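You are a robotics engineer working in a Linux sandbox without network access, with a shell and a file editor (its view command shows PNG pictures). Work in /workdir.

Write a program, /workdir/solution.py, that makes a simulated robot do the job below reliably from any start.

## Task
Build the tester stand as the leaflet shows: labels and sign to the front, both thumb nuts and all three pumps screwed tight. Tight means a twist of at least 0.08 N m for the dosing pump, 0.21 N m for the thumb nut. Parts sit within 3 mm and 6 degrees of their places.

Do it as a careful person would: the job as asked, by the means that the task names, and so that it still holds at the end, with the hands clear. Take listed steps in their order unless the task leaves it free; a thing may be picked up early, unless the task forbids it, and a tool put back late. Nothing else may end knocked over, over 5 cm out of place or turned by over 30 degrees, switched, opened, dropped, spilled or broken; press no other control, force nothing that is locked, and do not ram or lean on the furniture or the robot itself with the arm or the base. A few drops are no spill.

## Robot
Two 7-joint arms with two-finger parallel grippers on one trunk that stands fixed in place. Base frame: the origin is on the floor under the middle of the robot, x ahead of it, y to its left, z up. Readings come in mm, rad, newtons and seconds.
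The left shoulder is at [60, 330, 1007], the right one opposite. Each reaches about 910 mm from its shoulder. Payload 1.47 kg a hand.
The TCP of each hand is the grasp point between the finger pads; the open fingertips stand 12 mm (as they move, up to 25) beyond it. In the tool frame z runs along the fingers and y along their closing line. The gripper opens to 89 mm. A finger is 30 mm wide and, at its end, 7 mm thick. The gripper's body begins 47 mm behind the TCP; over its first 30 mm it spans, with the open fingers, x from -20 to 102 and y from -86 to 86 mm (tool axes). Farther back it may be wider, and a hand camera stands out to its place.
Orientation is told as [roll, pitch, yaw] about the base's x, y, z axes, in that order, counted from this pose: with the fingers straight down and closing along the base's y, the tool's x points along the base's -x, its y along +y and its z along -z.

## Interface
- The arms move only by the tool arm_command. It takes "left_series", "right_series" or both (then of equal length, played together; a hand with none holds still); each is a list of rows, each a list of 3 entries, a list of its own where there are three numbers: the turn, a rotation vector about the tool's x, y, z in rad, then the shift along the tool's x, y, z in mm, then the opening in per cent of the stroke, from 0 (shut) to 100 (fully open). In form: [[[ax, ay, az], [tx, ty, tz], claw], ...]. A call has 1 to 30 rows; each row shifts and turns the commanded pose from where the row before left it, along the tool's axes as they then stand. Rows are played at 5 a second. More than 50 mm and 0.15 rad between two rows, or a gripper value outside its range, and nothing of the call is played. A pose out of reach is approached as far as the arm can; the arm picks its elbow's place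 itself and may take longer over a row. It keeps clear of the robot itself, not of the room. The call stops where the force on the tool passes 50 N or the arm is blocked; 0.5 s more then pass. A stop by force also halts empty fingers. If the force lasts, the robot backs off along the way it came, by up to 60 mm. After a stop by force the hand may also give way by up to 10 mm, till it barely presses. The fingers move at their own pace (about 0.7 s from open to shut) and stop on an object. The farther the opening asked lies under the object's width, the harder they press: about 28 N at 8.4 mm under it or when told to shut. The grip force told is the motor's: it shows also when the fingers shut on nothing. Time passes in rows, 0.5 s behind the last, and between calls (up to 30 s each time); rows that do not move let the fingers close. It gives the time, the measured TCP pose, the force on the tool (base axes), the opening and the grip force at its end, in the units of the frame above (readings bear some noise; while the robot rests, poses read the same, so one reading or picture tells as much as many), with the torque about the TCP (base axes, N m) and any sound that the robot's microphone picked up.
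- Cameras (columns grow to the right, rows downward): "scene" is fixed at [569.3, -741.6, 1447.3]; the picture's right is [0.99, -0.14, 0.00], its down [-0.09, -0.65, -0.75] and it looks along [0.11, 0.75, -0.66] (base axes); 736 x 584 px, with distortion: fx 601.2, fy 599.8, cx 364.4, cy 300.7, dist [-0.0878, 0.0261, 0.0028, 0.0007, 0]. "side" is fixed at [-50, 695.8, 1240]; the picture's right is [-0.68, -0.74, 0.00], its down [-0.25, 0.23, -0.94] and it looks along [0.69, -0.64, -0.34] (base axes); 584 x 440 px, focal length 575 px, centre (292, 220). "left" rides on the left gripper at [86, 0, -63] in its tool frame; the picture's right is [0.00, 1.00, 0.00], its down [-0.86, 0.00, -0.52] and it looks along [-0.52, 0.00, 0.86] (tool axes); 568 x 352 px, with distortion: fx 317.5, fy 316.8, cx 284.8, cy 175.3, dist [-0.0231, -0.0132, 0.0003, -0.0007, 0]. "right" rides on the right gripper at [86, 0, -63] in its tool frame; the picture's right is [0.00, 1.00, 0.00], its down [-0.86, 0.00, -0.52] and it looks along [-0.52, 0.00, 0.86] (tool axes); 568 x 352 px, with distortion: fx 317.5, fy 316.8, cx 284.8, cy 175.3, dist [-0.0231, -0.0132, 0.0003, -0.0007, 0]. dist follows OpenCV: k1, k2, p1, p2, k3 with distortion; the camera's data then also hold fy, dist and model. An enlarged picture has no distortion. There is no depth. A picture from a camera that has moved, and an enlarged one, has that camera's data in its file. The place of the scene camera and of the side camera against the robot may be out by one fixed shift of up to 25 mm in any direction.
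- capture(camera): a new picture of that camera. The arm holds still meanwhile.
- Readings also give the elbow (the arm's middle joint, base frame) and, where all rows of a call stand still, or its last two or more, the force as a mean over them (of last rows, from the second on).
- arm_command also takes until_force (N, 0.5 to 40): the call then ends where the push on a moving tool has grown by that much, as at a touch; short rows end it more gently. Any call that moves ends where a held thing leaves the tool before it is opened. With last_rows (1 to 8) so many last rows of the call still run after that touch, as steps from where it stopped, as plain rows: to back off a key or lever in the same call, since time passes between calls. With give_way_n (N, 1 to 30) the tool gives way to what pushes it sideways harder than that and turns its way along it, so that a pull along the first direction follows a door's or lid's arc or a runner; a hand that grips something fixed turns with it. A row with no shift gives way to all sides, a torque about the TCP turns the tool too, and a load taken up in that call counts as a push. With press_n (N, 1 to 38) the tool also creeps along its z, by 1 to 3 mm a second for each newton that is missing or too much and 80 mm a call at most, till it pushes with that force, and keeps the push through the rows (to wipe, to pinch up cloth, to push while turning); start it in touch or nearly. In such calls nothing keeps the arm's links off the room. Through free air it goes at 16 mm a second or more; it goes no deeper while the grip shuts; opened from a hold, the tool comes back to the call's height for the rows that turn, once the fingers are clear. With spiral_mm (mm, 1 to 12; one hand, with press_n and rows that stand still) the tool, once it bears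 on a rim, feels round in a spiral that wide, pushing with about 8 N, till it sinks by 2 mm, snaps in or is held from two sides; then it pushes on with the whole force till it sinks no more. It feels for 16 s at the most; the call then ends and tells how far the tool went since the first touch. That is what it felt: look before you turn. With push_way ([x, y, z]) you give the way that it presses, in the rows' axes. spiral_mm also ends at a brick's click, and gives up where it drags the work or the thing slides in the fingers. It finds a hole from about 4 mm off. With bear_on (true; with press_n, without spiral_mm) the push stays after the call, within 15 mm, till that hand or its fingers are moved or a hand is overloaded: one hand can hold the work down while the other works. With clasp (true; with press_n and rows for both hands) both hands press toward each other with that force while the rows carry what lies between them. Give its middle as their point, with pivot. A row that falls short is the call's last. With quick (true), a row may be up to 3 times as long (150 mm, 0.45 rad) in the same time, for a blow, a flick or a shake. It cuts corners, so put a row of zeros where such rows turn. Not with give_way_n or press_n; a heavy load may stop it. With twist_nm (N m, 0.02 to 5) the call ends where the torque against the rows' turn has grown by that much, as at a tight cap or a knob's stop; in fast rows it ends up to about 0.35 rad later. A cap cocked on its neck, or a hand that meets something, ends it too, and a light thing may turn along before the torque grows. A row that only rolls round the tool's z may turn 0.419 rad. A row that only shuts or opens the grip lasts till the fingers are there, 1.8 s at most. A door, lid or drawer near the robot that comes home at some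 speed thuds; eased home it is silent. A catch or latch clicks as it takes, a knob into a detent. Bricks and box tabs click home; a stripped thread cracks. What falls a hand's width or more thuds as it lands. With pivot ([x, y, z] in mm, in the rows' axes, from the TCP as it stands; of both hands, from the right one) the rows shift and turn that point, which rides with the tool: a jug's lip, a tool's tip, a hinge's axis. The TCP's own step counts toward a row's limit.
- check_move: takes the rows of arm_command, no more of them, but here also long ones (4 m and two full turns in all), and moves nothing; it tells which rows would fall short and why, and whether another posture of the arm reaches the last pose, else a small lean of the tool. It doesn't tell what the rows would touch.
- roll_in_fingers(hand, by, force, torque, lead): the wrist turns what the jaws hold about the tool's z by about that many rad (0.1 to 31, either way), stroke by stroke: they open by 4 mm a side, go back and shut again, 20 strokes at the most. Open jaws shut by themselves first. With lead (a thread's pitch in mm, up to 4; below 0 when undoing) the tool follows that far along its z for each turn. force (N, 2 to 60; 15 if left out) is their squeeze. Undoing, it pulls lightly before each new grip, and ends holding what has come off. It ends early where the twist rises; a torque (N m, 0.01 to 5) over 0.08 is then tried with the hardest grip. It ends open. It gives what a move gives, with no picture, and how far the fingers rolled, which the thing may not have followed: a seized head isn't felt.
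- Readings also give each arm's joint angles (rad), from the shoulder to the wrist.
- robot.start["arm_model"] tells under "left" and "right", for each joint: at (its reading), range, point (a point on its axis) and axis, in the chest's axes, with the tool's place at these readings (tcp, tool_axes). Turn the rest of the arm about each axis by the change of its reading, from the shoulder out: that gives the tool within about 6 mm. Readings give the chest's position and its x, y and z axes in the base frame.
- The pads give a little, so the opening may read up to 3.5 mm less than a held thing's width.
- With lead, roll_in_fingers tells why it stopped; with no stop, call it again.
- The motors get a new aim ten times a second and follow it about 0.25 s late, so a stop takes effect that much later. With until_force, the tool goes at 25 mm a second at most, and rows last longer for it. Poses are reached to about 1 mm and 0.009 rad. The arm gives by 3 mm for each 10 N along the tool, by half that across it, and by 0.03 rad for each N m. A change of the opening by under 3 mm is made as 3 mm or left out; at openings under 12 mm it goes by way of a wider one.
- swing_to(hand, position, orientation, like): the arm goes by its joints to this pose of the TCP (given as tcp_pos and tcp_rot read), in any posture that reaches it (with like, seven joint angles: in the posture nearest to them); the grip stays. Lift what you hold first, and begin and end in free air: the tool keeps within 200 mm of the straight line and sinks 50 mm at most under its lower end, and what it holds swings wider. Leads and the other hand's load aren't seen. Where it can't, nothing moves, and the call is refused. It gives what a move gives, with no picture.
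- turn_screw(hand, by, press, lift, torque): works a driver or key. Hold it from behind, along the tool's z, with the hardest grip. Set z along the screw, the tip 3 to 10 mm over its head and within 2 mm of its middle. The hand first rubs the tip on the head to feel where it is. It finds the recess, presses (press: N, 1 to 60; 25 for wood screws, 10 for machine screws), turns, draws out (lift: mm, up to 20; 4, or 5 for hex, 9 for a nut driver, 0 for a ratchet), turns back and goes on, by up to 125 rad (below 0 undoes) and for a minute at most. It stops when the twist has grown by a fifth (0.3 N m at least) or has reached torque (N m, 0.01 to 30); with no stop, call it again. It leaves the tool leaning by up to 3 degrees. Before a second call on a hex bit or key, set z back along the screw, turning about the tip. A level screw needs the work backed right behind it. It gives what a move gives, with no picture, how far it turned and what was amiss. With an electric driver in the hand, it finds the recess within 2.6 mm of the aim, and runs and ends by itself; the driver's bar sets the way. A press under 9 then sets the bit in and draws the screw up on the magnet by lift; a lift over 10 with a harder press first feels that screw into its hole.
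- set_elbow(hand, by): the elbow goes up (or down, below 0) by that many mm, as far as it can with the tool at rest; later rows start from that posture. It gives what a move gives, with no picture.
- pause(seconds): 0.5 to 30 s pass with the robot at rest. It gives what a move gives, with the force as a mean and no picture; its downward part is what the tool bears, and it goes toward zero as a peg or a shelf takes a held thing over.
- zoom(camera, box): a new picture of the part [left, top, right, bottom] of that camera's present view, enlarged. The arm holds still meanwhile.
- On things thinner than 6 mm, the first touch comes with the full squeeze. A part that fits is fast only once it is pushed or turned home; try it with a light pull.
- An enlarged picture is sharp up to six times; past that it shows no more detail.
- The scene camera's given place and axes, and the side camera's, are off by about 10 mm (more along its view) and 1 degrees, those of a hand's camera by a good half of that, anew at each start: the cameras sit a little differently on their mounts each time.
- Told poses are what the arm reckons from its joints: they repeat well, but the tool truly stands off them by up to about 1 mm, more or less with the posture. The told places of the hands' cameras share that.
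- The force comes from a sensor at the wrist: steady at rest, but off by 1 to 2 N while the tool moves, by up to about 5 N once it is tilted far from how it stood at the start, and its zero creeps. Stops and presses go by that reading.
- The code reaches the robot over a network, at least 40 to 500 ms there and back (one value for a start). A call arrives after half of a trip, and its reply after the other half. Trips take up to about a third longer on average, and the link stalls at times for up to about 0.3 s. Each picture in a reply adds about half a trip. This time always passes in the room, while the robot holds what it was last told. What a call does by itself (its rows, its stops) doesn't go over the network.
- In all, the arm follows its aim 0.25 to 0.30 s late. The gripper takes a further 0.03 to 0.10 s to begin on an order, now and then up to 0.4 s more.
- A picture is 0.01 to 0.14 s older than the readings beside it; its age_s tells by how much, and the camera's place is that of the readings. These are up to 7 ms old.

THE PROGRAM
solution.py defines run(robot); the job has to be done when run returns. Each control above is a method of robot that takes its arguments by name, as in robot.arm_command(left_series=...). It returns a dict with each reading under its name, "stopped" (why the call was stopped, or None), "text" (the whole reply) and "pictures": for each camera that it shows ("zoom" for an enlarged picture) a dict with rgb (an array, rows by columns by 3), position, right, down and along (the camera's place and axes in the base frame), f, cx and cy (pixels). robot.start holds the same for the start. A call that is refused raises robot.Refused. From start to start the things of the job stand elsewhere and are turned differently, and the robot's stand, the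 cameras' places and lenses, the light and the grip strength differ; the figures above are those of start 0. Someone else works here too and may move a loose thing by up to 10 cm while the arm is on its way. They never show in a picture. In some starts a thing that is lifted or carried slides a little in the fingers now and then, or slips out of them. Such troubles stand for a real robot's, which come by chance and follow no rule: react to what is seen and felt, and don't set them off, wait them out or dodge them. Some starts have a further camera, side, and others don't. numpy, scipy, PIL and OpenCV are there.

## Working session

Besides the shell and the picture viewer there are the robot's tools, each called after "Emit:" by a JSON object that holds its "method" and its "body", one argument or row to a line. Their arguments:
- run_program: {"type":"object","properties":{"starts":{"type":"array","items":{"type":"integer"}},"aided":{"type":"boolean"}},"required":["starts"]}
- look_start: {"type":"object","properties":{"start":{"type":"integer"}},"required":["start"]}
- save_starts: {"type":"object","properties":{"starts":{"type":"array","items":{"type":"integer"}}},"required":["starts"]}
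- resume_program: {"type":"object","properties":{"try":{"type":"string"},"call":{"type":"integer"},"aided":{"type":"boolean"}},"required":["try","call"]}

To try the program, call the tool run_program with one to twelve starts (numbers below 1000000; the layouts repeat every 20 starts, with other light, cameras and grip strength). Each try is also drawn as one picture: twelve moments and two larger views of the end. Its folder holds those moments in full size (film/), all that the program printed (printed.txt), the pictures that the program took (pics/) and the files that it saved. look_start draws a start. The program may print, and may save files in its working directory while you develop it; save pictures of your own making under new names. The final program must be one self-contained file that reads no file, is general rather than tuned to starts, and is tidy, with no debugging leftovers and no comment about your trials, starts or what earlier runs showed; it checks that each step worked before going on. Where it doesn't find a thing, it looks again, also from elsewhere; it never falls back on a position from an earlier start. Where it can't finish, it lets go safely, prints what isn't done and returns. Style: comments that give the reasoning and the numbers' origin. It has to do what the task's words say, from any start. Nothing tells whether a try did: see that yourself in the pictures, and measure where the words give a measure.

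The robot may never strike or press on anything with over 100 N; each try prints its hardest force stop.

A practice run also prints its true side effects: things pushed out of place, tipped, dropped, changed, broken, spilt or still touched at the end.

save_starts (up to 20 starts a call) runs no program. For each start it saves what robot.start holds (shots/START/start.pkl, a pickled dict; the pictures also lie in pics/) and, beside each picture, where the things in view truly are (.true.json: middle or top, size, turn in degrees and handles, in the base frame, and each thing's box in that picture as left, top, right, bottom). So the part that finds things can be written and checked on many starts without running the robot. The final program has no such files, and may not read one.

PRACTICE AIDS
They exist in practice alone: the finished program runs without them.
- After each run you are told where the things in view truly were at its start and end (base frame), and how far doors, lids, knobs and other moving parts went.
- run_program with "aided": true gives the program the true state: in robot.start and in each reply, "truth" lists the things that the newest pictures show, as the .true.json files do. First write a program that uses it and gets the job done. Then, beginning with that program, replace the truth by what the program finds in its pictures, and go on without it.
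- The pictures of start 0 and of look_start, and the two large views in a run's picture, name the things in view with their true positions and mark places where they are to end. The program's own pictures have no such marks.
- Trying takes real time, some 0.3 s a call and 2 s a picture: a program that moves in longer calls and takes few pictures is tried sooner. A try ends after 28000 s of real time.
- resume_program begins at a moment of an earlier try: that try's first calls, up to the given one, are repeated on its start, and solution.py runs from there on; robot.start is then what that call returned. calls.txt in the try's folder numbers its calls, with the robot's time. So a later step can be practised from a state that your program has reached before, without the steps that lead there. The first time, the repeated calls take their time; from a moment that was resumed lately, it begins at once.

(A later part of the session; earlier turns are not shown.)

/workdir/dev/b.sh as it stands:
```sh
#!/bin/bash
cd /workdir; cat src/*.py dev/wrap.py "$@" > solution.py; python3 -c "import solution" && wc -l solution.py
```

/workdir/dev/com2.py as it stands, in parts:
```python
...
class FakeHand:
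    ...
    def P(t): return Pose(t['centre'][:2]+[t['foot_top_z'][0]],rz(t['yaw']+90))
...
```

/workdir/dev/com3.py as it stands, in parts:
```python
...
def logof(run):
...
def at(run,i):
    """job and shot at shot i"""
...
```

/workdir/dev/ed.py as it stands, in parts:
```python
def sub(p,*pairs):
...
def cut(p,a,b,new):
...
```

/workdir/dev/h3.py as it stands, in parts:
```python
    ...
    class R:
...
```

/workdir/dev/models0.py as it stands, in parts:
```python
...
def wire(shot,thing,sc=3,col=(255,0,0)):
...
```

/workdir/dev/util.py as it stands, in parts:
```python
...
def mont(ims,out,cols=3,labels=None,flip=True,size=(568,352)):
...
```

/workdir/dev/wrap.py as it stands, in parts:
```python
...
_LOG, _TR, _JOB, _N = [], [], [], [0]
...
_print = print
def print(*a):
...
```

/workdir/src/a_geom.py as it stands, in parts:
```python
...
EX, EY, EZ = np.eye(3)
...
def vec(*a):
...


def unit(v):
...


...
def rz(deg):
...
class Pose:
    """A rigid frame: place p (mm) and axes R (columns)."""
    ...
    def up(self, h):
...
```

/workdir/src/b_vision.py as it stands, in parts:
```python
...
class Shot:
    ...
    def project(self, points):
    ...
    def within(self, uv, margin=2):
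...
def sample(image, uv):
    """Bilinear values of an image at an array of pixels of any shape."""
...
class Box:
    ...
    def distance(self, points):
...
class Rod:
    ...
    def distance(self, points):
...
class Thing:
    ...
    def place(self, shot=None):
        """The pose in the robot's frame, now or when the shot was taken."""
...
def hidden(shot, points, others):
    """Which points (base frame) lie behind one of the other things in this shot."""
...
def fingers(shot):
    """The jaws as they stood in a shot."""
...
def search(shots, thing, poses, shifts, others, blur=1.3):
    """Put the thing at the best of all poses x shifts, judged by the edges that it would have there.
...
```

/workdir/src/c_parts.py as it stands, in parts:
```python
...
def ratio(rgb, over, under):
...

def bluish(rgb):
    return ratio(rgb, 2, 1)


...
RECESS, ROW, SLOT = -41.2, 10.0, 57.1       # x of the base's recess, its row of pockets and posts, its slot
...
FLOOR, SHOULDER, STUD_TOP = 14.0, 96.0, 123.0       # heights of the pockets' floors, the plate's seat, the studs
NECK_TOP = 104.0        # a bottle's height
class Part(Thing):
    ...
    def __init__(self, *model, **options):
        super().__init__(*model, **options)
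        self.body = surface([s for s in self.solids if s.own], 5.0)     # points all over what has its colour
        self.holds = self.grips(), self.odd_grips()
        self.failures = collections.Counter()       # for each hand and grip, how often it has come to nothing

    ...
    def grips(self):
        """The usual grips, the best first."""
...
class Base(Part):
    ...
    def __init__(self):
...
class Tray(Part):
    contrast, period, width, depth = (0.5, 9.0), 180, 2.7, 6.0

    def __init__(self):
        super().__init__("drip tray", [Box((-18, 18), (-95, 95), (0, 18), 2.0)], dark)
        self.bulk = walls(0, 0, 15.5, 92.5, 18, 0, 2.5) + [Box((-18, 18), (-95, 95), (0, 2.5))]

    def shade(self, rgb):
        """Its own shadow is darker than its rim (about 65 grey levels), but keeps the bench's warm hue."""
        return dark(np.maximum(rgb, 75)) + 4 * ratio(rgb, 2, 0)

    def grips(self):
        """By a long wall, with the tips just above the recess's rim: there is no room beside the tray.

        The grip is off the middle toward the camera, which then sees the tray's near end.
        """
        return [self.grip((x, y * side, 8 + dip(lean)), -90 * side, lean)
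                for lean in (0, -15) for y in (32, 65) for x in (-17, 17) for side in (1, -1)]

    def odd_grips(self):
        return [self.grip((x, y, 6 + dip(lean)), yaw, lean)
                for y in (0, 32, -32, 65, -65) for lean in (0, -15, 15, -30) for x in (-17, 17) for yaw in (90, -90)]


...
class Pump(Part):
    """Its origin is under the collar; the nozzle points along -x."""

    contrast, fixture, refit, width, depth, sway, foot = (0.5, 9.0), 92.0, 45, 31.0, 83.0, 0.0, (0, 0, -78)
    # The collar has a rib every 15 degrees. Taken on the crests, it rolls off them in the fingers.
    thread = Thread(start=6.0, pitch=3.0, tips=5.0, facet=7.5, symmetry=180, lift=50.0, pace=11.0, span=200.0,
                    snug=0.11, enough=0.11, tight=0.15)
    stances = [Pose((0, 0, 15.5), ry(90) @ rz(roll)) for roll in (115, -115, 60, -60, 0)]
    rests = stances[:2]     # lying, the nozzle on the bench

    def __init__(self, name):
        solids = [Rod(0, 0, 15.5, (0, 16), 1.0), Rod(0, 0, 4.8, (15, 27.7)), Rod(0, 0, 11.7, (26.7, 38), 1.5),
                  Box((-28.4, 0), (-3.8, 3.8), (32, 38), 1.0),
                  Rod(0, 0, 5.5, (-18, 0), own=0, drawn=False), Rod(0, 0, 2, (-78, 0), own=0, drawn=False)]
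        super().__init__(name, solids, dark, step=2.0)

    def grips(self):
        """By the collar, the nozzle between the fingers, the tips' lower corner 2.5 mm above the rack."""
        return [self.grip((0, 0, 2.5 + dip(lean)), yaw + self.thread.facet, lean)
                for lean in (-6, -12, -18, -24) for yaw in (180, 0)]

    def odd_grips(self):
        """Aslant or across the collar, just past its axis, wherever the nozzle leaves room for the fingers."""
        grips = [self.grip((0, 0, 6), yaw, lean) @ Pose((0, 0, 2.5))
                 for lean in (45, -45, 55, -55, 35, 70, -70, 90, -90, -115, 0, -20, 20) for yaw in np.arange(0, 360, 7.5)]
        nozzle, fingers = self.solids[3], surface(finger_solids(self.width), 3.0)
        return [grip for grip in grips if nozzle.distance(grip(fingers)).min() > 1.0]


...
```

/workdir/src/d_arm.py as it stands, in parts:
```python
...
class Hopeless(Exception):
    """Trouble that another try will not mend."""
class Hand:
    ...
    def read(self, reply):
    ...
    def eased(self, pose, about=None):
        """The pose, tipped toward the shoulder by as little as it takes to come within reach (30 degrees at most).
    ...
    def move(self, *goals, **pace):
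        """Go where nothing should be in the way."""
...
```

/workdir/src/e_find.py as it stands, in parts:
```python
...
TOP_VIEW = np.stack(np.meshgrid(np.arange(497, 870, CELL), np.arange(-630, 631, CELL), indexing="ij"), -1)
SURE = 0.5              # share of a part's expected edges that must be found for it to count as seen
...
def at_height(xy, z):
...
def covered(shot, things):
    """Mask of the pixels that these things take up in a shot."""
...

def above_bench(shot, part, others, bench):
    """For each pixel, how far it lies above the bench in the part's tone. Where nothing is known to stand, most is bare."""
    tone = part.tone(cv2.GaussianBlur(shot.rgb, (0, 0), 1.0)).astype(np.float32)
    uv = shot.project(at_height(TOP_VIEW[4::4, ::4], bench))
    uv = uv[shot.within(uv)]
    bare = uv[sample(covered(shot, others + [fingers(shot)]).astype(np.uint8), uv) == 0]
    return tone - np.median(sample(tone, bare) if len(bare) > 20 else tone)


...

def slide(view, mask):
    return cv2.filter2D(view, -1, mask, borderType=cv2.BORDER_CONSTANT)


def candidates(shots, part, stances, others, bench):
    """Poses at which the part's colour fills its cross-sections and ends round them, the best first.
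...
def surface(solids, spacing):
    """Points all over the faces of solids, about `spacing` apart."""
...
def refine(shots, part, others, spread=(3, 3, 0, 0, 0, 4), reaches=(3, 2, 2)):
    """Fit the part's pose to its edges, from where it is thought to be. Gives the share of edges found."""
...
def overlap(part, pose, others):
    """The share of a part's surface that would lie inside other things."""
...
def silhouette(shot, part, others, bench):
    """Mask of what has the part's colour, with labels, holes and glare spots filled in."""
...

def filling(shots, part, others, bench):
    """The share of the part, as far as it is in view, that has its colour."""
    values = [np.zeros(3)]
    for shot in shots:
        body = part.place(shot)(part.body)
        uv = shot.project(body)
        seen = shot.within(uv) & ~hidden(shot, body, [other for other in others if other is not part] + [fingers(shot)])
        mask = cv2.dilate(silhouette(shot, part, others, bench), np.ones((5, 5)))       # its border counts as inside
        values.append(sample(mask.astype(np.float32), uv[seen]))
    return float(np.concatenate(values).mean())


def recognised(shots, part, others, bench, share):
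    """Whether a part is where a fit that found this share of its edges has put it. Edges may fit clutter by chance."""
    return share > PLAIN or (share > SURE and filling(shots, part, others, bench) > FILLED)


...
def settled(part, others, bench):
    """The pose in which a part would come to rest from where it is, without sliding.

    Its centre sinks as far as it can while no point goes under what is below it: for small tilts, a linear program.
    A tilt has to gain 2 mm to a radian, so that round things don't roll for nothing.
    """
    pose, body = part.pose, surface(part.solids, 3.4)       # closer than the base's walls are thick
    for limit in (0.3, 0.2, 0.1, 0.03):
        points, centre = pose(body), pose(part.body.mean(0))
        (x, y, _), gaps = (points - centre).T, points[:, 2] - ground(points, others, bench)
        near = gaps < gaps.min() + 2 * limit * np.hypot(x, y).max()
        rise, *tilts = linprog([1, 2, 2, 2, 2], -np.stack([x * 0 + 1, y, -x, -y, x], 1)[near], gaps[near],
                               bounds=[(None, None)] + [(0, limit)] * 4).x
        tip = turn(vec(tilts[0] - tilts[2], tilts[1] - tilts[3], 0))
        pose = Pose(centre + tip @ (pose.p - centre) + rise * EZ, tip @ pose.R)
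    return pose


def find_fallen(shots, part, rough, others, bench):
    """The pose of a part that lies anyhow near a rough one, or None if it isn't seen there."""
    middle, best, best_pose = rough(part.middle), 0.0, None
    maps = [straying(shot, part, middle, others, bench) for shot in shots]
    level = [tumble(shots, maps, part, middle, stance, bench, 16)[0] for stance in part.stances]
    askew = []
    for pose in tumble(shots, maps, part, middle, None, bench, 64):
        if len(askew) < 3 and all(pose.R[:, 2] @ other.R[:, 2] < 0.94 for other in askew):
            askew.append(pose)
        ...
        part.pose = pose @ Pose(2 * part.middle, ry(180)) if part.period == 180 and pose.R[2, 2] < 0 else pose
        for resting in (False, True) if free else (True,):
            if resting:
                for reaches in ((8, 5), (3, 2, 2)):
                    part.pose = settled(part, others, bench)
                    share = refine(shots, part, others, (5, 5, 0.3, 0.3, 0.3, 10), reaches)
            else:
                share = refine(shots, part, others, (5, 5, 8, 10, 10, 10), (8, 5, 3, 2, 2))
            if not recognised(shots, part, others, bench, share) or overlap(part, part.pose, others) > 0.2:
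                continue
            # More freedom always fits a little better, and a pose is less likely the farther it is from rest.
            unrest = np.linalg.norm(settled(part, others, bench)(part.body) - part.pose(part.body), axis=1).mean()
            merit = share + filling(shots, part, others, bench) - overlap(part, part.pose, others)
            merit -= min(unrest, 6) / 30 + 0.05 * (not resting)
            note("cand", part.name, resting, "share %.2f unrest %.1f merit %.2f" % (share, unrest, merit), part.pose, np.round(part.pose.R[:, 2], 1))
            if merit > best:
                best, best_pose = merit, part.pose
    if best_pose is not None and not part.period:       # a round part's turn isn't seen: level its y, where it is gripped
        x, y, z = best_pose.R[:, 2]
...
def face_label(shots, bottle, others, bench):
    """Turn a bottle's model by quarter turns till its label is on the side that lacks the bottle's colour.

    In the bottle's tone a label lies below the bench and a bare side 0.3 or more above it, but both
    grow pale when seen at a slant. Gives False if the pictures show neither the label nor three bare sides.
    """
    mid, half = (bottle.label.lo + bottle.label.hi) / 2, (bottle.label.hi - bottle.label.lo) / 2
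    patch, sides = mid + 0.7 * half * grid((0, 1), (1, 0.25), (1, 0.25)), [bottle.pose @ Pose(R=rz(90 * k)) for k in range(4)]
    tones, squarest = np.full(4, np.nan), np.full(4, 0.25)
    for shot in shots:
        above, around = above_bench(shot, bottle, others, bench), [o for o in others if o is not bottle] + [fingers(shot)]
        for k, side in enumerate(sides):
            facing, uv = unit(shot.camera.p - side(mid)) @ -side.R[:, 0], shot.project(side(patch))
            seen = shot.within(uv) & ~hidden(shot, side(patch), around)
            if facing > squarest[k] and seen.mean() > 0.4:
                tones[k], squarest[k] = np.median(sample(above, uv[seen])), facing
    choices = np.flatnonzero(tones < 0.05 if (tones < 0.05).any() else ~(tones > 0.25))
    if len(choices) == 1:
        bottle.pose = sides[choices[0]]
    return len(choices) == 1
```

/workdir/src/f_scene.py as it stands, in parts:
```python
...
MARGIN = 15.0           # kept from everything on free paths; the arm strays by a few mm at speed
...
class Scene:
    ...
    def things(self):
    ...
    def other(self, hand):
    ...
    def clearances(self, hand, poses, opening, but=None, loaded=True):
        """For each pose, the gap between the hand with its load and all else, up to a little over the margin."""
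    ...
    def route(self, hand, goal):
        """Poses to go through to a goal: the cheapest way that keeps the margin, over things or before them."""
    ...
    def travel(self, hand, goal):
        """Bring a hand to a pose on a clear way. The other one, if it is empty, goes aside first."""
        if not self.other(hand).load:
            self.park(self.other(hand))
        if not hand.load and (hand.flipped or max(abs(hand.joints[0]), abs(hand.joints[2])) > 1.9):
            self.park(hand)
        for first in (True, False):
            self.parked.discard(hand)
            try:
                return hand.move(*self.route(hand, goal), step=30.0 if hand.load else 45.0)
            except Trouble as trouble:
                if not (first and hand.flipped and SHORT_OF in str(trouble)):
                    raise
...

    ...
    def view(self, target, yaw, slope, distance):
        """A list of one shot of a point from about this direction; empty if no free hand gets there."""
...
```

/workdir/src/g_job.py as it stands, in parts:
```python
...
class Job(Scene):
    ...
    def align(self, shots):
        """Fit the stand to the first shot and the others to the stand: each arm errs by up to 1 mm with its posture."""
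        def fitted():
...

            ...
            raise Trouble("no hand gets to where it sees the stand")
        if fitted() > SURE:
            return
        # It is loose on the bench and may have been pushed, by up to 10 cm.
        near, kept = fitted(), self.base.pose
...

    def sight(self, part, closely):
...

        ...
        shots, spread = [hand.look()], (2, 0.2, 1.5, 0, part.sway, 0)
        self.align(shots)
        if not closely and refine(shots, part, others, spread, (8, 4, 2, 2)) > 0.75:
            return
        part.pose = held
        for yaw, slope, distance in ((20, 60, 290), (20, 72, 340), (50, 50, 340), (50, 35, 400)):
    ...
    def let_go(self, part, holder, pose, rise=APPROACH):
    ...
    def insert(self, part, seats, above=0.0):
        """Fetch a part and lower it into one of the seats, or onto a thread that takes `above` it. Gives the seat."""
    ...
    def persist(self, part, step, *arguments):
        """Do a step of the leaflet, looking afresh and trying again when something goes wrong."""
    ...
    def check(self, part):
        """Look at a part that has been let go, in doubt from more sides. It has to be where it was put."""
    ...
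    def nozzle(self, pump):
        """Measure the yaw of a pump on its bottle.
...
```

```bash
cd /workdir; grep -n "above_bench(" src/*.py | cut -c1-150; cat > /tmp/e.py <<'E'
exec(open('/workdir/dev/ed.py').read())
F='src/e_find.py'
cut(F,'def above_bench(','def slide(','''def above_bench(shot, tone, others, bench, quantile=0.5):
    """For each pixel, how far it lies above the bench in a tone. Where nothing is known to stand, most is bare."""
    tones = tone(cv2.GaussianBlur(shot.rgb, (0, 0), 1.0)).astype(np.float32)
    uv = shot.project(at_height(TOP_VIEW[4::4, ::4], bench))
    uv = uv[shot.within(uv)]
    bare = uv[sample(covered(shot, others + [fingers(shot)]).astype(np.uint8), uv) == 0]
    return tones - np.quantile(sample(tones, bare) if len(bare) > 20 else tones, quantile)


def likeness(shot, part, others, bench):
    """For each pixel, from 0 to 1, how much it has the part's colour."""
    above = above_bench(shot, part.tone, others, bench)
    margin = np.minimum(above - part.contrast[0], part.contrast[1] - above)
    if part.tone is dark:       # so are shadows and the wooden fixtures, but they keep the bench's warm hue
        margin = np.minimum(margin, above_bench(shot, cool, others, bench, 0.3) - 0.08)
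    return np.clip(margin / 0.15 + 0.5, 0, 1).astype(np.float32)


''')
sub(F,'above_bench(shot, bottle, others, bench)','above_bench(shot, bottle.tone, others, bench)',
'''    pose, body = part.pose, surface(part.solids, 3.4)       # closer than the base's walls are thick
''','''    pose, body = part.pose, surface([s for s in part.solids if s.own], 3.4)     # closer than the base's walls are thick
''','pose(part.body.mean(0))\n        (x, y, _)','pose(part.centre)\n        (x, y, _)',
'''            if not recognised(shots, part, others, bench, share) or overlap(part, part.pose, others) > 0.2:
                continue
''','''            if not plausible(part, others, bench) or not recognised(shots, part, others, bench, share):
                continue
''','''def find_fallen(''','''def plausible(part, others, bench):
    """Whether a part lies on something, to the 8 mm that a fit may be off in depth, and not inside it."""
    body = part.pose(part.body)
    gaps = [body[:, 2].min() - bench] + [other.distance(body).min() for other in others if other is not part]
    return gaps[0] > -8 and min(gaps) < 8 and overlap(part, part.pose, others) < 0.2


def find_fallen(''')
sub('src/c_parts.py','''def bluish(rgb):''','''def cool(rgb):
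    return ratio(rgb, 2, 0)


def bluish(rgb):''','''4 * ratio(rgb, 2, 0)''','''4 * cool(rgb)''',
'''        self.holds = self.grips()''','''        self.centre = self.body.mean(0)     # of its weight
        self.holds = self.grips()''','''        super().__init__(name, solids, dark, step=2.0)
''','''        super().__init__(name, solids, dark, step=2.0)
        self.centre = vec(-1, 0, 10)        # the dip tube balances the head
''','contrast, period, width, depth = (0.5, 9.0), 180, 2.7, 6.0','contrast, period, width, depth = (0.35, 9.0), 180, 2.7, 6.0',
'foot = (0.5, 9.0), 92.0','foot = (0.35, 9.0), 92.0')
sub('src/g_job.py','''        self.align(shots)
        if not closely and refine(shots, part, others, spread, (8, 4, 2, 2)) > 0.75:
            return
''','''        if not closely and hand.pose.tilt < 35:     # leaning farther, the camera may not have the stand in view
            self.align(shots)
            if refine(shots, part, others, spread, (8, 4, 2, 2)) > 0.75:
                return
''')
sub('src/f_scene.py','''        for first in (True, False):
            self.parked.discard(hand)
            try:
                return hand.move(*self.route(hand, goal), step=30.0 if hand.load else 45.0)
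''','''        tight = self.clearances(hand, [hand.eased(goal)], hand.width if hand.load else hand.opening)[0] < MARGIN / 2
        for first in (True, False):
            self.parked.discard(hand)
            try:
                return hand.move(*self.route(hand, goal), step=12.0 if tight else 30.0 if hand.load else 45.0)
''')
E
python3 /tmp/e.py; dev/b.sh; cat > /tmp/t.py <<'E'
exec(open('/workdir/dev/com3.py').read())
import re,sys
from multiprocessing import Pool
def note(*a): pass
def one(a):
    run,i=a; t=time.time()
    j,s0=at(run,i); _,s1=at(run,i+1); shots=[s0,s1]
    part=[p for p in j.parts if p.lost][0]; part.pose=None
    stances = [stance.up(j.bench + height) for height in (0, FLOOR, SHOULDER + 5) for stance in part.stances]
    stances += [Pose((0, 0, j.bench + part.fixture))] * (part.fixture > 0)
    others=j.things(); tried=[]; out=[]
    for sc,rough in candidates(shots,part,stances,others,j.bench):
        known = any(np.linalg.norm(rough(part.middle) - middle) < 60 for middle in tried)
        if len(tried) == 3 or known or overlap(part, rough, others) > 0.4: continue
        tried.append(rough(part.middle))
        r=find_fallen(shots,part,rough,others,j.bench); out.append('%.2f %s -> %s'%(sc,np.round(rough.p),r))
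    return run,i,round(time.time()-t),out
L=[]
for d in sorted(glob.glob('/workdir/runs/064_*')):
    run=d.split('/')[-1]
    for l in open(d+'/trace.txt'):
        m=re.search(r'LOCATE (\d+) .* shot (\d+)$',l)
        if m and int(m.group(1)) in (0,2) : L.append((run,int(m.group(2))))
with Pool(2) as P:
    for r in P.map(one,L): print(*r[:3]); print('    '+'\n    '.join(r[3]))
E
time python3 /tmp/t.py
```

```text
src/e_find.py:30:def above_bench(shot, part, others, bench):
src/e_find.py:41:    above = above_bench(shot, part, others, bench)
src/e_find.py:311:        above, around = above_bench(shot, bottle, others, bench), [o for o in others if o is not bottle] + [fingers(shot)]
2268 solution.py
064_start0 23 23
    0.73 [ 719. -204.  755.] -> (721.5, -205.6, 754.7; yaw -129.3, tilt 90.0)
    0.70 [ 701. -237.  755.] -> (698.3, -213.3, 774.2; yaw -120.8, tilt 43.8)
    0.66 [821.  84. 755.] -> None
064_start0 46 23
    0.76 [ 719. -207.  755.] -> (717.9, -205.7, 755.0; yaw 67.0, tilt 89.9)
    0.71 [ 707. -243.  755.] -> (717.9, -205.7, 755.0; yaw 67.0, tilt 89.9)
    0.69 [ 824. -624.  769.] -> None
064_start1 25 22
    0.80 [782.  60. 769.] -> None
    0.79 [818.  93. 755.] -> None
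    0.77 [ 521. -129.  755.] -> (522.1, -127.6, 754.9; yaw 128.6, tilt 89.9)
064_start1 33 25
    0.78 [ 524. -129.  755.] -> (522.3, -127.1, 755.0; yaw 128.6, tilt 90.0)
    0.74 [ 542. -162.  755.] -> (534.1, -141.8, 739.5; yaw -25.4, tilt 0.0)
    0.69 [629. -18. 856.] -> (684.6, -31.7, 790.3; yaw -178.1, tilt 84.7)
064_start2 24 45
    0.73 [695. -24. 856.] -> (698.3, -23.4, 864.1; yaw -97.2, tilt 81.2)
    0.71 [707.  -3. 856.] -> (695.3, 18.4, 853.6; yaw -69.2, tilt 85.7)
    0.71 [791. 144. 769.] -> None
064_start2 35 35
    0.82 [ 518. -150.  755.] -> (514.4, -148.8, 755.9; yaw -3.5, tilt 81.3)
    0.75 [ 767. -519.  856.] -> None
    0.75 [ 803. -546.  856.] -> None
064_start25 23 46
    0.78 [ 800. -618.  857.] -> None
    0.78 [ 689. -588.  857.] -> None
    0.75 [ 656. -585.  857.] -> None
064_start25 33 37
    0.76 [ 761. -363.  857.] -> (754.3, -368.4, 832.0; yaw -20.3, tilt 0.0)
    0.76 [ 734. -372.  857.] -> (754.4, -368.3, 832.0; yaw 60.2, tilt 0.0)
    0.65 [734. -18. 756.] -> None
064_start3 24 35
    0.76 [716. -75. 857.] -> (712.0, -74.0, 859.0; yaw 10.5, tilt 0.1)
    0.72 [749. -78. 857.] -> (712.0, -73.9, 859.0; yaw -24.7, tilt 0.1)
    0.70 [710. 174. 857.] -> (709.7, 173.5, 852.6; yaw 82.7, tilt 83.8)
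064_start3 34 30
    0.68 [ 758. -291.  857.] -> (764.4, -291.6, 842.5; yaw 8.9, tilt 47.6)
    0.63 [ 788. -270.  857.] -> (764.7, -291.2, 842.7; yaw 23.5, tilt 46.0)
    0.38 [ 866. -240.  756.] -> (797.0, -310.3, 780.8; yaw 82.1, tilt 84.6)
064_start4 23 35
    0.79 [518.  45. 755.] -> (517.9, 45.5, 755.3; yaw 151.0, tilt 89.9)
    0.71 [551.  24. 755.] -> (517.9, 45.5, 755.3; yaw 151.0, tilt 89.9)
    0.62 [785.  84. 856.] -> None
real	3m11.672s
user	5m5.556s
sys	0m4.420s
```

```bash
cd /workdir; cat > dev/x30.py <<'E'
TRIES=4
def _only_in(self, pump, seats):
    seat = self.insert(pump, seats, pump.thread.start)
    self.let_go(pump, self.base, seat.up(pump.thread.start))
    self.check(pump); _print('[%d] in; nozzle' % _N[0], round(self.nozzle(pump)), 'seat', round(seat.yaw))
_loc = Scene.locate
def _loc2(self, part):
    _loc(self, part); _print('[%d] found' % _N[0], part.name, part.pose, np.round(part.pose.R[:, 2], 1))
Scene.locate = _loc2
def experiment(job):
    pump=[p for p in job.pumps if p.lost][0]
    for p,y in zip(job.pumps,(0,0,0)):
        p.home=p.pose if not p.lost else job.fixtures[2].pose@Pose((0,-70,0))
    yaws = sorted(range(-180, 180, 30), key=abs)
    try: job.persist(pump, functools.partial(_only_in, job), [Pose((ROW, -72, FLOOR + NECK_TOP - 11), rz(yaw)) for yaw in yaws])
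    except Hopeless as e: print(e)
E
python3 dev/res.py 064_start1 L0 dev/x30.py
```

```text
2313 solution.py
resume 064_start1 call 120 [120, 130, 139, 142]
```

Emit:
{"method": "resume_program", "body": {
  "try": "064_start1",
  "call": 120
}}

```text
start 1: the program ran to its end; ended at 498 s after 42 calls; force stops 0; side effects: ts pump2 is still touched; picture: runs/065_start1/film.png
truly, at the start (base frame, mm): tester bottle middle [608.0, 303.0, 792.0], turned -88.0 degrees; tester bottle middle [572.0, 406.0, 792.0], turned -137.0 degrees; tester bottle middle [577.0, 151.0, 792.0], turned -111.0 degrees; locking plate middle [685.0, 330.0, 758.0], turned -90.0 degrees; drip tray middle [664.0, -268.0, 749.0], turned -91.0 degrees; tester sign middle [770.0, 290.0, 841.0], turned -90.0 degrees; dosing pump middle [748.0, -230.0, 812.0], turned -90.0 degrees; dosing pump middle [748.0, -300.0, 812.0], turned -90.0 degrees; dosing pump middle [748.0, -370.0, 812.0], turned -90.0 degrees; thumb nut middle [583.0, -94.0, 748.0], turned -74.0 degrees; thumb nut middle [550.0, -201.0, 748.0], turned -91.0 degrees
truly, at the end (base frame, mm): tester bottle middle [710.0, 71.0, 806.0], turned -90.0 degrees; tester bottle middle [710.0, 0.0, 806.0], turned -90.0 degrees; tester bottle middle [710.0, -72.0, 806.0], turned -90.0 degrees; locking plate middle [710.0, -1.0, 839.0], turned -90.0 degrees; drip tray middle [664.0, -268.0, 749.0], turned -91.0 degrees; tester sign middle [772.0, 290.0, 841.0], turned -90.0 degrees; dosing pump middle [748.0, -230.0, 812.0], turned -90.0 degrees; dosing pump middle [748.0, -300.0, 812.0], turned -90.0 degrees; dosing pump middle [705.0, -78.0, 1041.0], turned -32.0 degrees; thumb nut middle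 [583.0, -93.0, 748.0], turned -77.0 degrees; thumb nut middle [550.0, -201.0, 748.0], turned -91.0 degrees; tester stand base middle [700.0, 0.0, 801.0], turned -90.0 degrees; leaflet middle [998.0, 82.0, 873.0], turned -99.0 degrees
[8] found dosing pump (737.2, -40.1, 790.7; yaw 101.2, tilt 87.2) [ 0.1 -1.   0. ]
[8] trouble: no hand can bring the dosing pump from where it is to its place
[12] found dosing pump (929.6, 75.5, 754.9; yaw -135.3, tilt 90.0) [ 0.7  0.7 -0. ]
[12] trouble: no hand can bring the dosing pump from where it is to its place
[24] found dosing pump (522.0, -126.9, 755.7; yaw 128.3, tilt 89.8) [ 0.6 -0.8  0. ]
[34] trouble: the stand can't be made out
[39] trouble: the stand can't be made out
[42] the dosing pump could not be fitted
calls 42 shots 12 wall 267
```

```bash
cd /workdir; dev/T 065_start1 30 39 | cut -c1-150; cat > /tmp/v.py <<'E'
exec(open('/workdir/dev/com3.py').read())
ims=[]
for i in (2,3,10,11):
    j,s=at('065_start1',i); T=[t for t in j.things() if t.tone is not None]
    if i<4: T=[]
    ims.append(wire(s,T,sc=2))
mont(ims,'pics/m.png',cols=2,labels=list('abcd'),flip=False,size=(710,440))
E
python3 /tmp/v.py
```

```text
30 r n=15 {'until_force': 4.0} (533.2, -141.0, 774.6; yaw -51.1, tilt 34.5) F[0.1 0.2 0. ] w=42.7
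31 r n=1  (533.2, -140.9, 774.6; yaw -51.2, tilt 34.6) F[0.  0.2 0. ] w=30.7
32 r n=24 {'until_force': 12.0} (532.6, -143.5, 865.5; yaw -51.2, tilt 35.0) F[-0.1  0.1 -0.4] w=30.7
33 r n=13  (699.0, -56.3, 985.7; yaw -52.6, tilt 54.9) F[-0.7  0.4 -1.1] w=30.7
34 capt r shot 10
   # PRINT trouble: the stand can't be made out
35 r n=2  (698.9, -56.4, 985.8; yaw -52.6, tilt 54.8) F[-0.6  0.4 -1.1] w=30.7
36 r n=8  (697.8, -56.3, 1079.1; yaw -52.5, tilt 55.2) F[-0.5  0.5 -0.6] w=30.7
37 r n=2  (697.8, -56.3, 1078.8; yaw -52.5, tilt 55.2) F[-0.6  0.6 -0.6] w=30.7
   # plan dosing pump right grip (6.9, 16.7, 18.7; yaw -112.5, tilt 55.0) tool (698.0, -56.8, 1078.2; yaw -52.5, tilt 55.2) to (709.7, -72.8, 853.7; y
38 r n=5  (698.8, -57.0, 986.2; yaw -52.5, tilt 54.7) F[-0.2  0.2 -0.9] w=30.7
39 capt r shot 11
   # PRINT trouble: the stand can't be made out
```

View /workdir/pics/m.png

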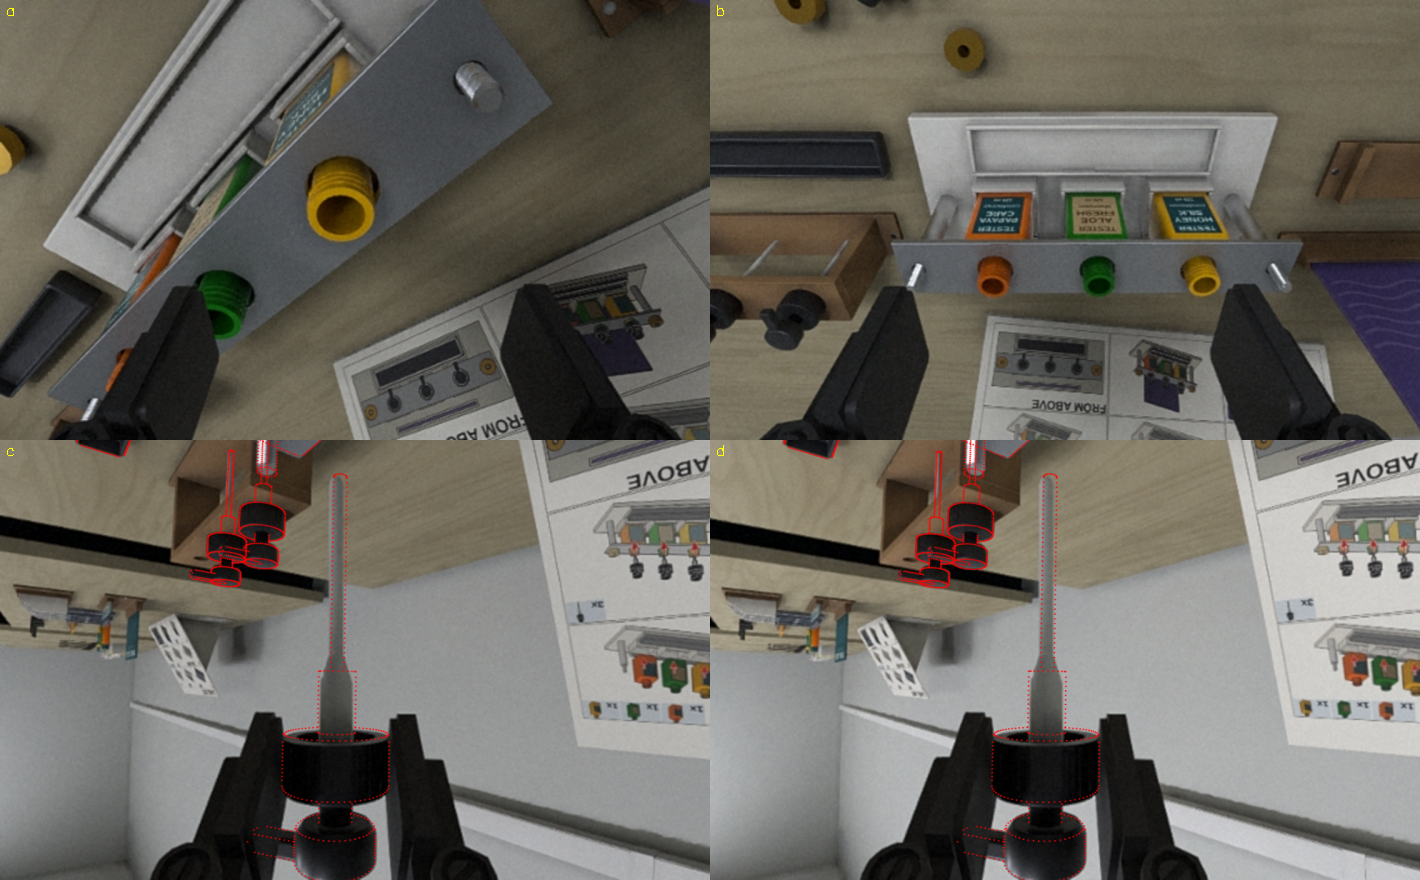

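```bash
cd /workdir; grep -c "# found" runs/*/trace.txt | grep -v ":0" | cut -d/ -f2 | cut -d_ -f1 | uniq -c | tr '\n' ' '; cat > /tmp/t.py <<'E'
exec(open('/workdir/dev/com3.py').read())
import re,sys
from multiprocessing import Pool
def one(run):
    out=[]; ids=[]; lines=open('/workdir/runs/%s/trace.txt'%run).read().split('\n')
    try: L,_=logof(run)
    except Exception: return out
    for k,l in enumerate(lines):
        m=re.search(r'capt . shot (\d+)$',l)
        if m: ids.append(int(m.group(1)))
        if 'LOCATE' in l: ids=[]
        if '# found' in l:
            name=l.split('found ')[1].split(' (')[0]
            nxt=[x for x in lines[k+1:] if 'trouble' in x or '# short' in x or 'LOCATE' in x][:1]
            res='ok' if nxt and 'short' in nxt[0] else (nxt[0].split('trouble:')[-1][:28] if nxt else '?')
            p=np.array(eval(re.search(r'\(([^;]*);',l).group(1))); z=np.array([float(x) for x in l.split('[')[-1].split(']')[0].split()])
            yaw=float(l.split('yaw ')[1].split(',')[0]); z=unit(z)
            y=vec(-math.sin(math.radians(yaw)),math.cos(math.radians(yaw)),0); y=unit(y-z*(y@z)) if abs(y@z)<.95 else unit(np.cross(z,EZ))
            pose=Pose(p,np.c_[np.cross(y,z),y,z]); vis=[]
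            for i in ids[-3:]:
                try: j,s=at(run,i)
                except Exception: continue
                part=[q for q in j.parts if q.name==name][0]; body=pose(part.body)
                o=[t for t in j.things() if t.name!=name or np.linalg.norm(t.place().p-p)>45]
                vis.append((s.within(s.project(body))&~hidden(s,body,o+[fingers(s)])).mean())
            out.append((name,round(sum(vis),1),res,run,np.round(p)))
    return out
runs=sorted({f.split('/')[-2] for f in glob.glob('/workdir/runs/0[4-6]*/trace.txt') if '# found' in open(f).read()})
with Pool(2) as P: R=[x for o in P.map(one,runs,1) for x in o]
print(len(R))
for r in sorted(R,key=lambda r:r[1]):
    if r[1]<1.5: print(*r)
E
time python3 /tmp/t.py
```

```text
     10 051       2 053       4 060       3 063       6 064       1 065 185
dosing pump 0.0  no hand can bring the dosin 064_start0 [ 789. -278.  757.]
dosing pump 0.0  no hand can bring the dosin 064_start0 [731.  46. 777.]
drip tray 0.1  no hand can bring the drip  051_start112 [ 765. -323.  746.]
drip tray 0.1  no hand can bring the drip  051_start112 [ 767. -324.  746.]
drip tray 0.1  no hand can bring the drip  051_start112 [ 754. -307.  769.]
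drip tray 0.1  no hand can bring the drip  051_start112 [ 757. -293.  762.]
drip tray 0.1  no hand can bring the drip  051_start112 [ 765. -323.  746.]
dosing pump 0.2  no hand can bring the dosin 063_start135 [ 748. -205.  764.]
dosing pump 0.2  no hand can bring the dosin 063_start137 [770.  -3. 788.]
dosing pump 0.2  no hand can bring the dosin 064_start1 [ 815. -269.  757.]
dosing pump 0.2  no hand can bring the dosin 064_start2 [749. -37. 788.]
dosing pump 0.2  the dosing pump is not wher 064_start25 [ 789. -623.  863.]
dosing pump 0.2  the dosing pump is not wher 064_start3 [ 735. -641.  876.]
dosing pump 0.3  no hand can bring the dosin 063_start135 [ 758. -209.  757.]
dosing pump 0.3  no hand can bring the dosin 063_start135 [ 761. -394.  744.]
dosing pump 0.3  no hand can bring the dosin 063_start137 [ 745. -194.  761.]
locking plate 0.3  no hand can bring the locki 063_start139 [805. 288. 850.]
dosing pump 0.3  no hand can bring the dosin 064_start2 [ 744. -195.  745.]
dosing pump 0.3  no hand can bring the dosin 064_start3 [856. -64. 758.]
dosing pump 0.3  no hand can bring the dosin 064_start3 [ 850. -264.  758.]
dosing pump 0.3  no hand can bring the dosin 064_start3 [ 827. -334.  756.]
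dosing pump 0.4  no hand can bring the dosin 063_start135 [ 773. -410.  756.]
dosing pump 0.4  no hand can bring the dosin 063_start137 [ 761. -394.  738.]
dosing pump 0.4  the dosing pump is not wher 064_start0 [ 739. -664.  827.]
dosing pump 0.4  the dosing pump is not wher 064_start0 [ 743. -667.  822.]
dosing pump 0.4  the dosing pump is not wher 064_start2 [ 804. -537.  849.]
dosing pump 0.4  no hand can bring the dosin 064_start25 [776. 280. 786.]
dosing pump 0.4  no hand can bring the dosin 065_start1 [737. -40. 791.]
thumb nut 0.5  no hand can bring the thumb 051_start117 [712. 135. 764.]
dosing pump 0.5  no hand can bring the dosin 063_start135 [ 743. -192.  749.]
dosing pump 0.5  no hand can bring the dosin 063_start135 [ 746. -407.  761.]
dosing pump 0.5  no hand can bring the dosin 063_start137 [ 760. -181.  753.]
locking plate 0.5  the locking plate is not wh 063_start139 [829. -93. 802.]
dosing pump 0.5  no hand can bring the dosin 064_start2 [ 784. -218.  757.]
dosing pump 0.5  no hand can bring the dosin 064_start25 [744. -85. 790.]
dosing pump 0.5  no hand can bring the dosin 064_start3 [ 779. -402.  747.]
dosing pump 0.5  the dosing pump is not wher 064_start3 [ 742. -632.  874.]
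dosing pump 0.6  no hand can bring the dosin 063_start135 [ 762. -418.  764.]
dosing pump 0.6  no hand can bring the dosin 063_start135 [ 790. -228.  762.]
dosing pump 0.6  no hand can bring the dosin 063_start137 [ 750. -188.  764.]
dosing pump 0.6  no hand can bring the dosin 063_start137 [ 734. -388.  763.]
dosing pump 0.6  no hand can bring the dosin 064_start2 [ 739. -190.  762.]
dosing pump 0.6  no hand can bring the dosin 064_start2 [701.  -2. 838.]
dosing pump 0.6  no hand can bring the dosin 064_start25 [868. 243. 756.]
dosing pump 0.6  the dosing pump is not wher 064_start25 [ 810. -534.  857.]
dosing pump 0.6  no hand can bring the dosin 064_start3 [ 789. -272.  758.]
drip tray 0.7  the drip tray is not where  051_start112 [ 792. -538.  840.]
dosing pump 0.7  no hand can bring the dosin 063_start137 [ 772. -411.  763.]
dosing pump 0.7  no hand can bring the dosin 064_start0 [779. 211. 785.]
dosing pump 0.7  no hand can bring the dosin 064_start2 [742. -48. 790.]
dosing pump 0.7  the dosing pump is not wher 064_start25 [ 759. -512.  856.]
dosing pump 0.7  no hand can bring the dosin 064_start3 [ 816. -252.  758.]
dosing pump 0.8  no hand can bring the dosin 063_start137 [ 767. -217.  763.]
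dosing pump 0.8  the dosing pump is not wher 064_start1 [ 766. -526.  858.]
dosing pump 0.8  no hand can bring the dosin 064_start25 [ 730. -184.  762.]
dosing pump 0.8  no hand can bring the dosin 064_start25 [ 731. -202.  764.]
dosing pump 0.8  no hand can bring the dosin 064_start3 [ 774. -410.  756.]
drip tray 0.9  the drip tray is not where  051_start112 [ 821. -203.  854.]
drip tray 0.9  the drip tray is not where  051_start112 [ 815. -200.  852.]
thumb nut 0.9  no hand can bring the thumb 051_start117 [703. 130. 769.]
dosing pump 1.0  no hand can bring the dosin 064_start1 [890.  48. 818.]
dosing pump 1.0  no hand can bring the dosin 064_start3 [ 860. -218.  756.]
dosing pump 1.0  no hand can bring the dosin 065_start1 [930.  76. 755.]
dosing pump 1.1  no hand can bring the dosin 064_start0 [767. 372. 752.]
locking plate 1.2  no hand can bring the locki 063_start139 [877.  18. 847.]
dosing pump 1.2  the dosing pump is not wher 064_start25 [538. -25. 889.]
locking plate 1.3  no hand can bring the locki 063_start139 [657.   1. 754.]
drip tray 1.4  no hand can bring the drip  051_start112 [ 883. -150.  812.]
real	2m29.918s
user	4m50.486s
sys	0m1.382s
```

```bash
cd /workdir; cat > /tmp/e.py <<'E'
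exec(open('/workdir/dev/ed.py').read())
F='src/e_find.py'
cut(F,'def filling(','def recognised(','''def in_view(shot, part, others):
    """The pixels of the points on a part's surface, and which of these the shot shows."""
    body = part.place(shot)(part.body)
    uv = shot.project(body)
    return uv, shot.within(uv) & ~hidden(shot, body, [other for other in others if other is not part] + [fingers(shot)])


def filling(shots, part, others, bench):
    """The share of the part, as far as it is in view, that has its colour."""
    values = [np.zeros(3)]
    for shot in shots:
        uv, seen = in_view(shot, part, others)
        mask = cv2.dilate(silhouette(shot, part, others, bench), np.ones((5, 5)))       # its border counts as inside
        values.append(sample(mask.astype(np.float32), uv[seen]))
    return float(np.concatenate(values).mean())


''')
cut(F,'def plausible(','def find_fallen(','''def plausible(shots, part, others, bench):
    """Whether a part lies on something (a fit may be 8 mm off in depth), not inside it, and in view.

    Where little of it would show, clutter passes for it; of three shots, more than one has to show it.
    """
    body = part.pose(part.body)
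    gaps = [body[:, 2].min() - bench] + [other.distance(body).min() for other in others if other is not part]
    return (gaps[0] > -8 and min(gaps) < 8 and overlap(part, part.pose, others) < 0.2
            and sum(in_view(shot, part, others)[1].mean() for shot in shots) > 0.6 * (len(shots) - 1))


''')
sub(F,'if not plausible(part, others','if not plausible(shots, part, others')
sub('src/g_job.py','''        if not closely and hand.pose.tilt < 35:     # leaning farther, the camera may not have the stand in view
            self.align(shots)
            if refine(shots, part, others, spread, (8, 4, 2, 2)) > 0.75:
                return
''','''        self.align(shots)
        if not closely and refine(shots, part, others, spread, (8, 4, 2, 2)) > 0.75:
            return
''','''        if fitted() > SURE:
            return
''','''        shots = [shot for shot in shots if in_view(shot, self.base, [])[1].mean() > 0.05]       # a leaning hand may look past it
        if not shots or fitted() > SURE:
            return
''')
sub('src/c_parts.py','foot = (0.35, 9.0), 92.0','foot = (0.5, 9.0), 92.0','contrast, period, width, depth = (0.35, 9.0), 180, 2.7, 6.0','contrast, period, width, depth = (0.4, 9.0), 180, 2.7, 6.0')
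E
python3 /tmp/e.py; sed -n '/^class Shot/,/^def /p' src/b_vision.py | grep -A12 "def pixels"; cat > /tmp/t.py <<'E'
exec(open('/workdir/dev/com3.py').read())
for run in ('063_start133','063_start138'):
    L,_=logof(run); v=[]
    for i in range(10,len(L)):
        j,s=at(run,i); v.append((round(in_view(s,j.base,[])[1].mean(),2),i))
    print(sorted(v)[:22])
E
python3 /tmp/t.py; python3 dev/res.py 064_start1 L0 dev/x30.py
```

```text
    def pixels(self, points):
        """Pixels of points given in the camera's frame."""
        k1, k2, p1, p2, k3 = self.dist
        depth = np.maximum(points[..., 2], 1.0)
        x, y = points[..., 0] / depth, points[..., 1] / depth
        r2 = np.minimum(x * x + y * y, 1.5)      # the lens polynomial folds over far outside the picture
        k = 1 + r2 * (k1 + r2 * (k2 + r2 * k3))
        bent = [x * k + 2 * p1 * x * y + p2 * (r2 + 2 * x * x), y * k + p1 * (r2 + 2 * y * y) + 2 * p2 * x * y]
        return np.stack(bent, -1) * self.focal + self.centre

    def project(self, points):
        return self.pixels(self.camera.inv(points))

[(np.float64(0.0), 11), (np.float64(0.0), 17), (np.float64(0.0), 21), (np.float64(0.0), 24), (np.float64(0.0), 27), (np.float64(0.04), 35), (np.float64(0.08), 30), (np.float64(0.28), 51), (np.float64(0.32), 10), (np.float64(0.35), 107), (np.float64(0.5), 71), (np.float64(0.51), 81), (np.float64(0.51), 91), (np.float64(0.52), 14), (np.float64(0.54), 62), (np.float64(0.6), 18), (np.float64(0.62), 12), (np.float64(0.62), 15), (np.float64(0.69), 55), (np.float64(0.7), 61), (np.float64(0.71), 109), (np.float64(0.71), 111)]
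[(np.float64(0.0), 11), (np.float64(0.0), 19), (np.float64(0.0), 24), (np.float64(0.0), 27), (np.float64(0.0), 30), (np.float64(0.04), 39), (np.float64(0.07), 33), (np.float64(0.23), 16), (np.float64(0.24), 10), (np.float64(0.27), 46), (np.float64(0.33), 67), (np.float64(0.53), 56), (np.float64(0.58), 20), (np.float64(0.59), 22), (np.float64(0.6), 17), (np.float64(0.64), 12), (np.float64(0.69), 14), (np.float64(0.69), 75), (np.float64(0.69), 78), (np.float64(0.69), 80), (np.float64(0.7), 50), (np.float64(0.7), 55)]
2322 solution.py
resume 064_start1 call 120 [120, 130, 139, 142]
```

Emit:
{"method": "resume_program", "body": {
  "try": "064_start1",
  "call": 120
}}

```text
start 1: the program ran to its end; ended at 395 s after 34 calls; force stops 0; side effects: none; picture: runs/066_start1/film.png
truly, at the start (base frame, mm): tester bottle middle [608.0, 303.0, 792.0], turned -88.0 degrees; tester bottle middle [572.0, 406.0, 792.0], turned -137.0 degrees; tester bottle middle [577.0, 151.0, 792.0], turned -111.0 degrees; locking plate middle [685.0, 330.0, 758.0], turned -90.0 degrees; drip tray middle [664.0, -268.0, 749.0], turned -91.0 degrees; tester sign middle [770.0, 290.0, 841.0], turned -90.0 degrees; dosing pump middle [748.0, -230.0, 812.0], turned -90.0 degrees; dosing pump middle [748.0, -300.0, 812.0], turned -90.0 degrees; dosing pump middle [748.0, -370.0, 812.0], turned -90.0 degrees; thumb nut middle [583.0, -94.0, 748.0], turned -74.0 degrees; thumb nut middle [550.0, -201.0, 748.0], turned -91.0 degrees
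truly, at the end (base frame, mm): tester bottle middle [710.0, 71.0, 806.0], turned -90.0 degrees; tester bottle middle [710.0, 0.0, 806.0], turned -90.0 degrees; tester bottle middle [710.0, -73.0, 806.0], turned -90.0 degrees; locking plate middle [711.0, -1.0, 839.0], turned -90.0 degrees; drip tray middle [664.0, -268.0, 749.0], turned -91.0 degrees; tester sign middle [772.0, 290.0, 841.0], turned -90.0 degrees; dosing pump middle [748.0, -230.0, 812.0], turned -90.0 degrees; dosing pump middle [748.0, -300.0, 812.0], turned -90.0 degrees; dosing pump middle [706.0, -79.0, 833.0], turned -30.0 degrees; thumb nut middle [583.0, -93.0, 748.0], turned -77.0 degrees; thumb nut middle [550.0, -201.0, 748.0], turned -91.0 degrees; tester stand base middle [700.0, 0.0, 801.0], turned -90.0 degrees; leaflet middle [998.0, 82.0, 873.0], turned -99.0 degrees
[12] found dosing pump (521.8, -127.1, 756.2; yaw 132.0, tilt 88.9) [ 0.6 -0.8 -0. ]
[32] in; nozzle 59 seat 60
calls 34 shots 9 wall 124
```

```bash
cd /workdir; cat >> dev/h3.py <<'E'
import time as _tm
_T0=_tm.time(); TRIES=5
_view0=Scene.view
def _view(self,*a):
    if _tm.time()-_T0>1000: raise Hopeless('harness wall time')
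    return _view0(self,*a)
Scene.view=_view
E
dev/b.sh dev/h3.py
```

```text
2329 solution.py
```

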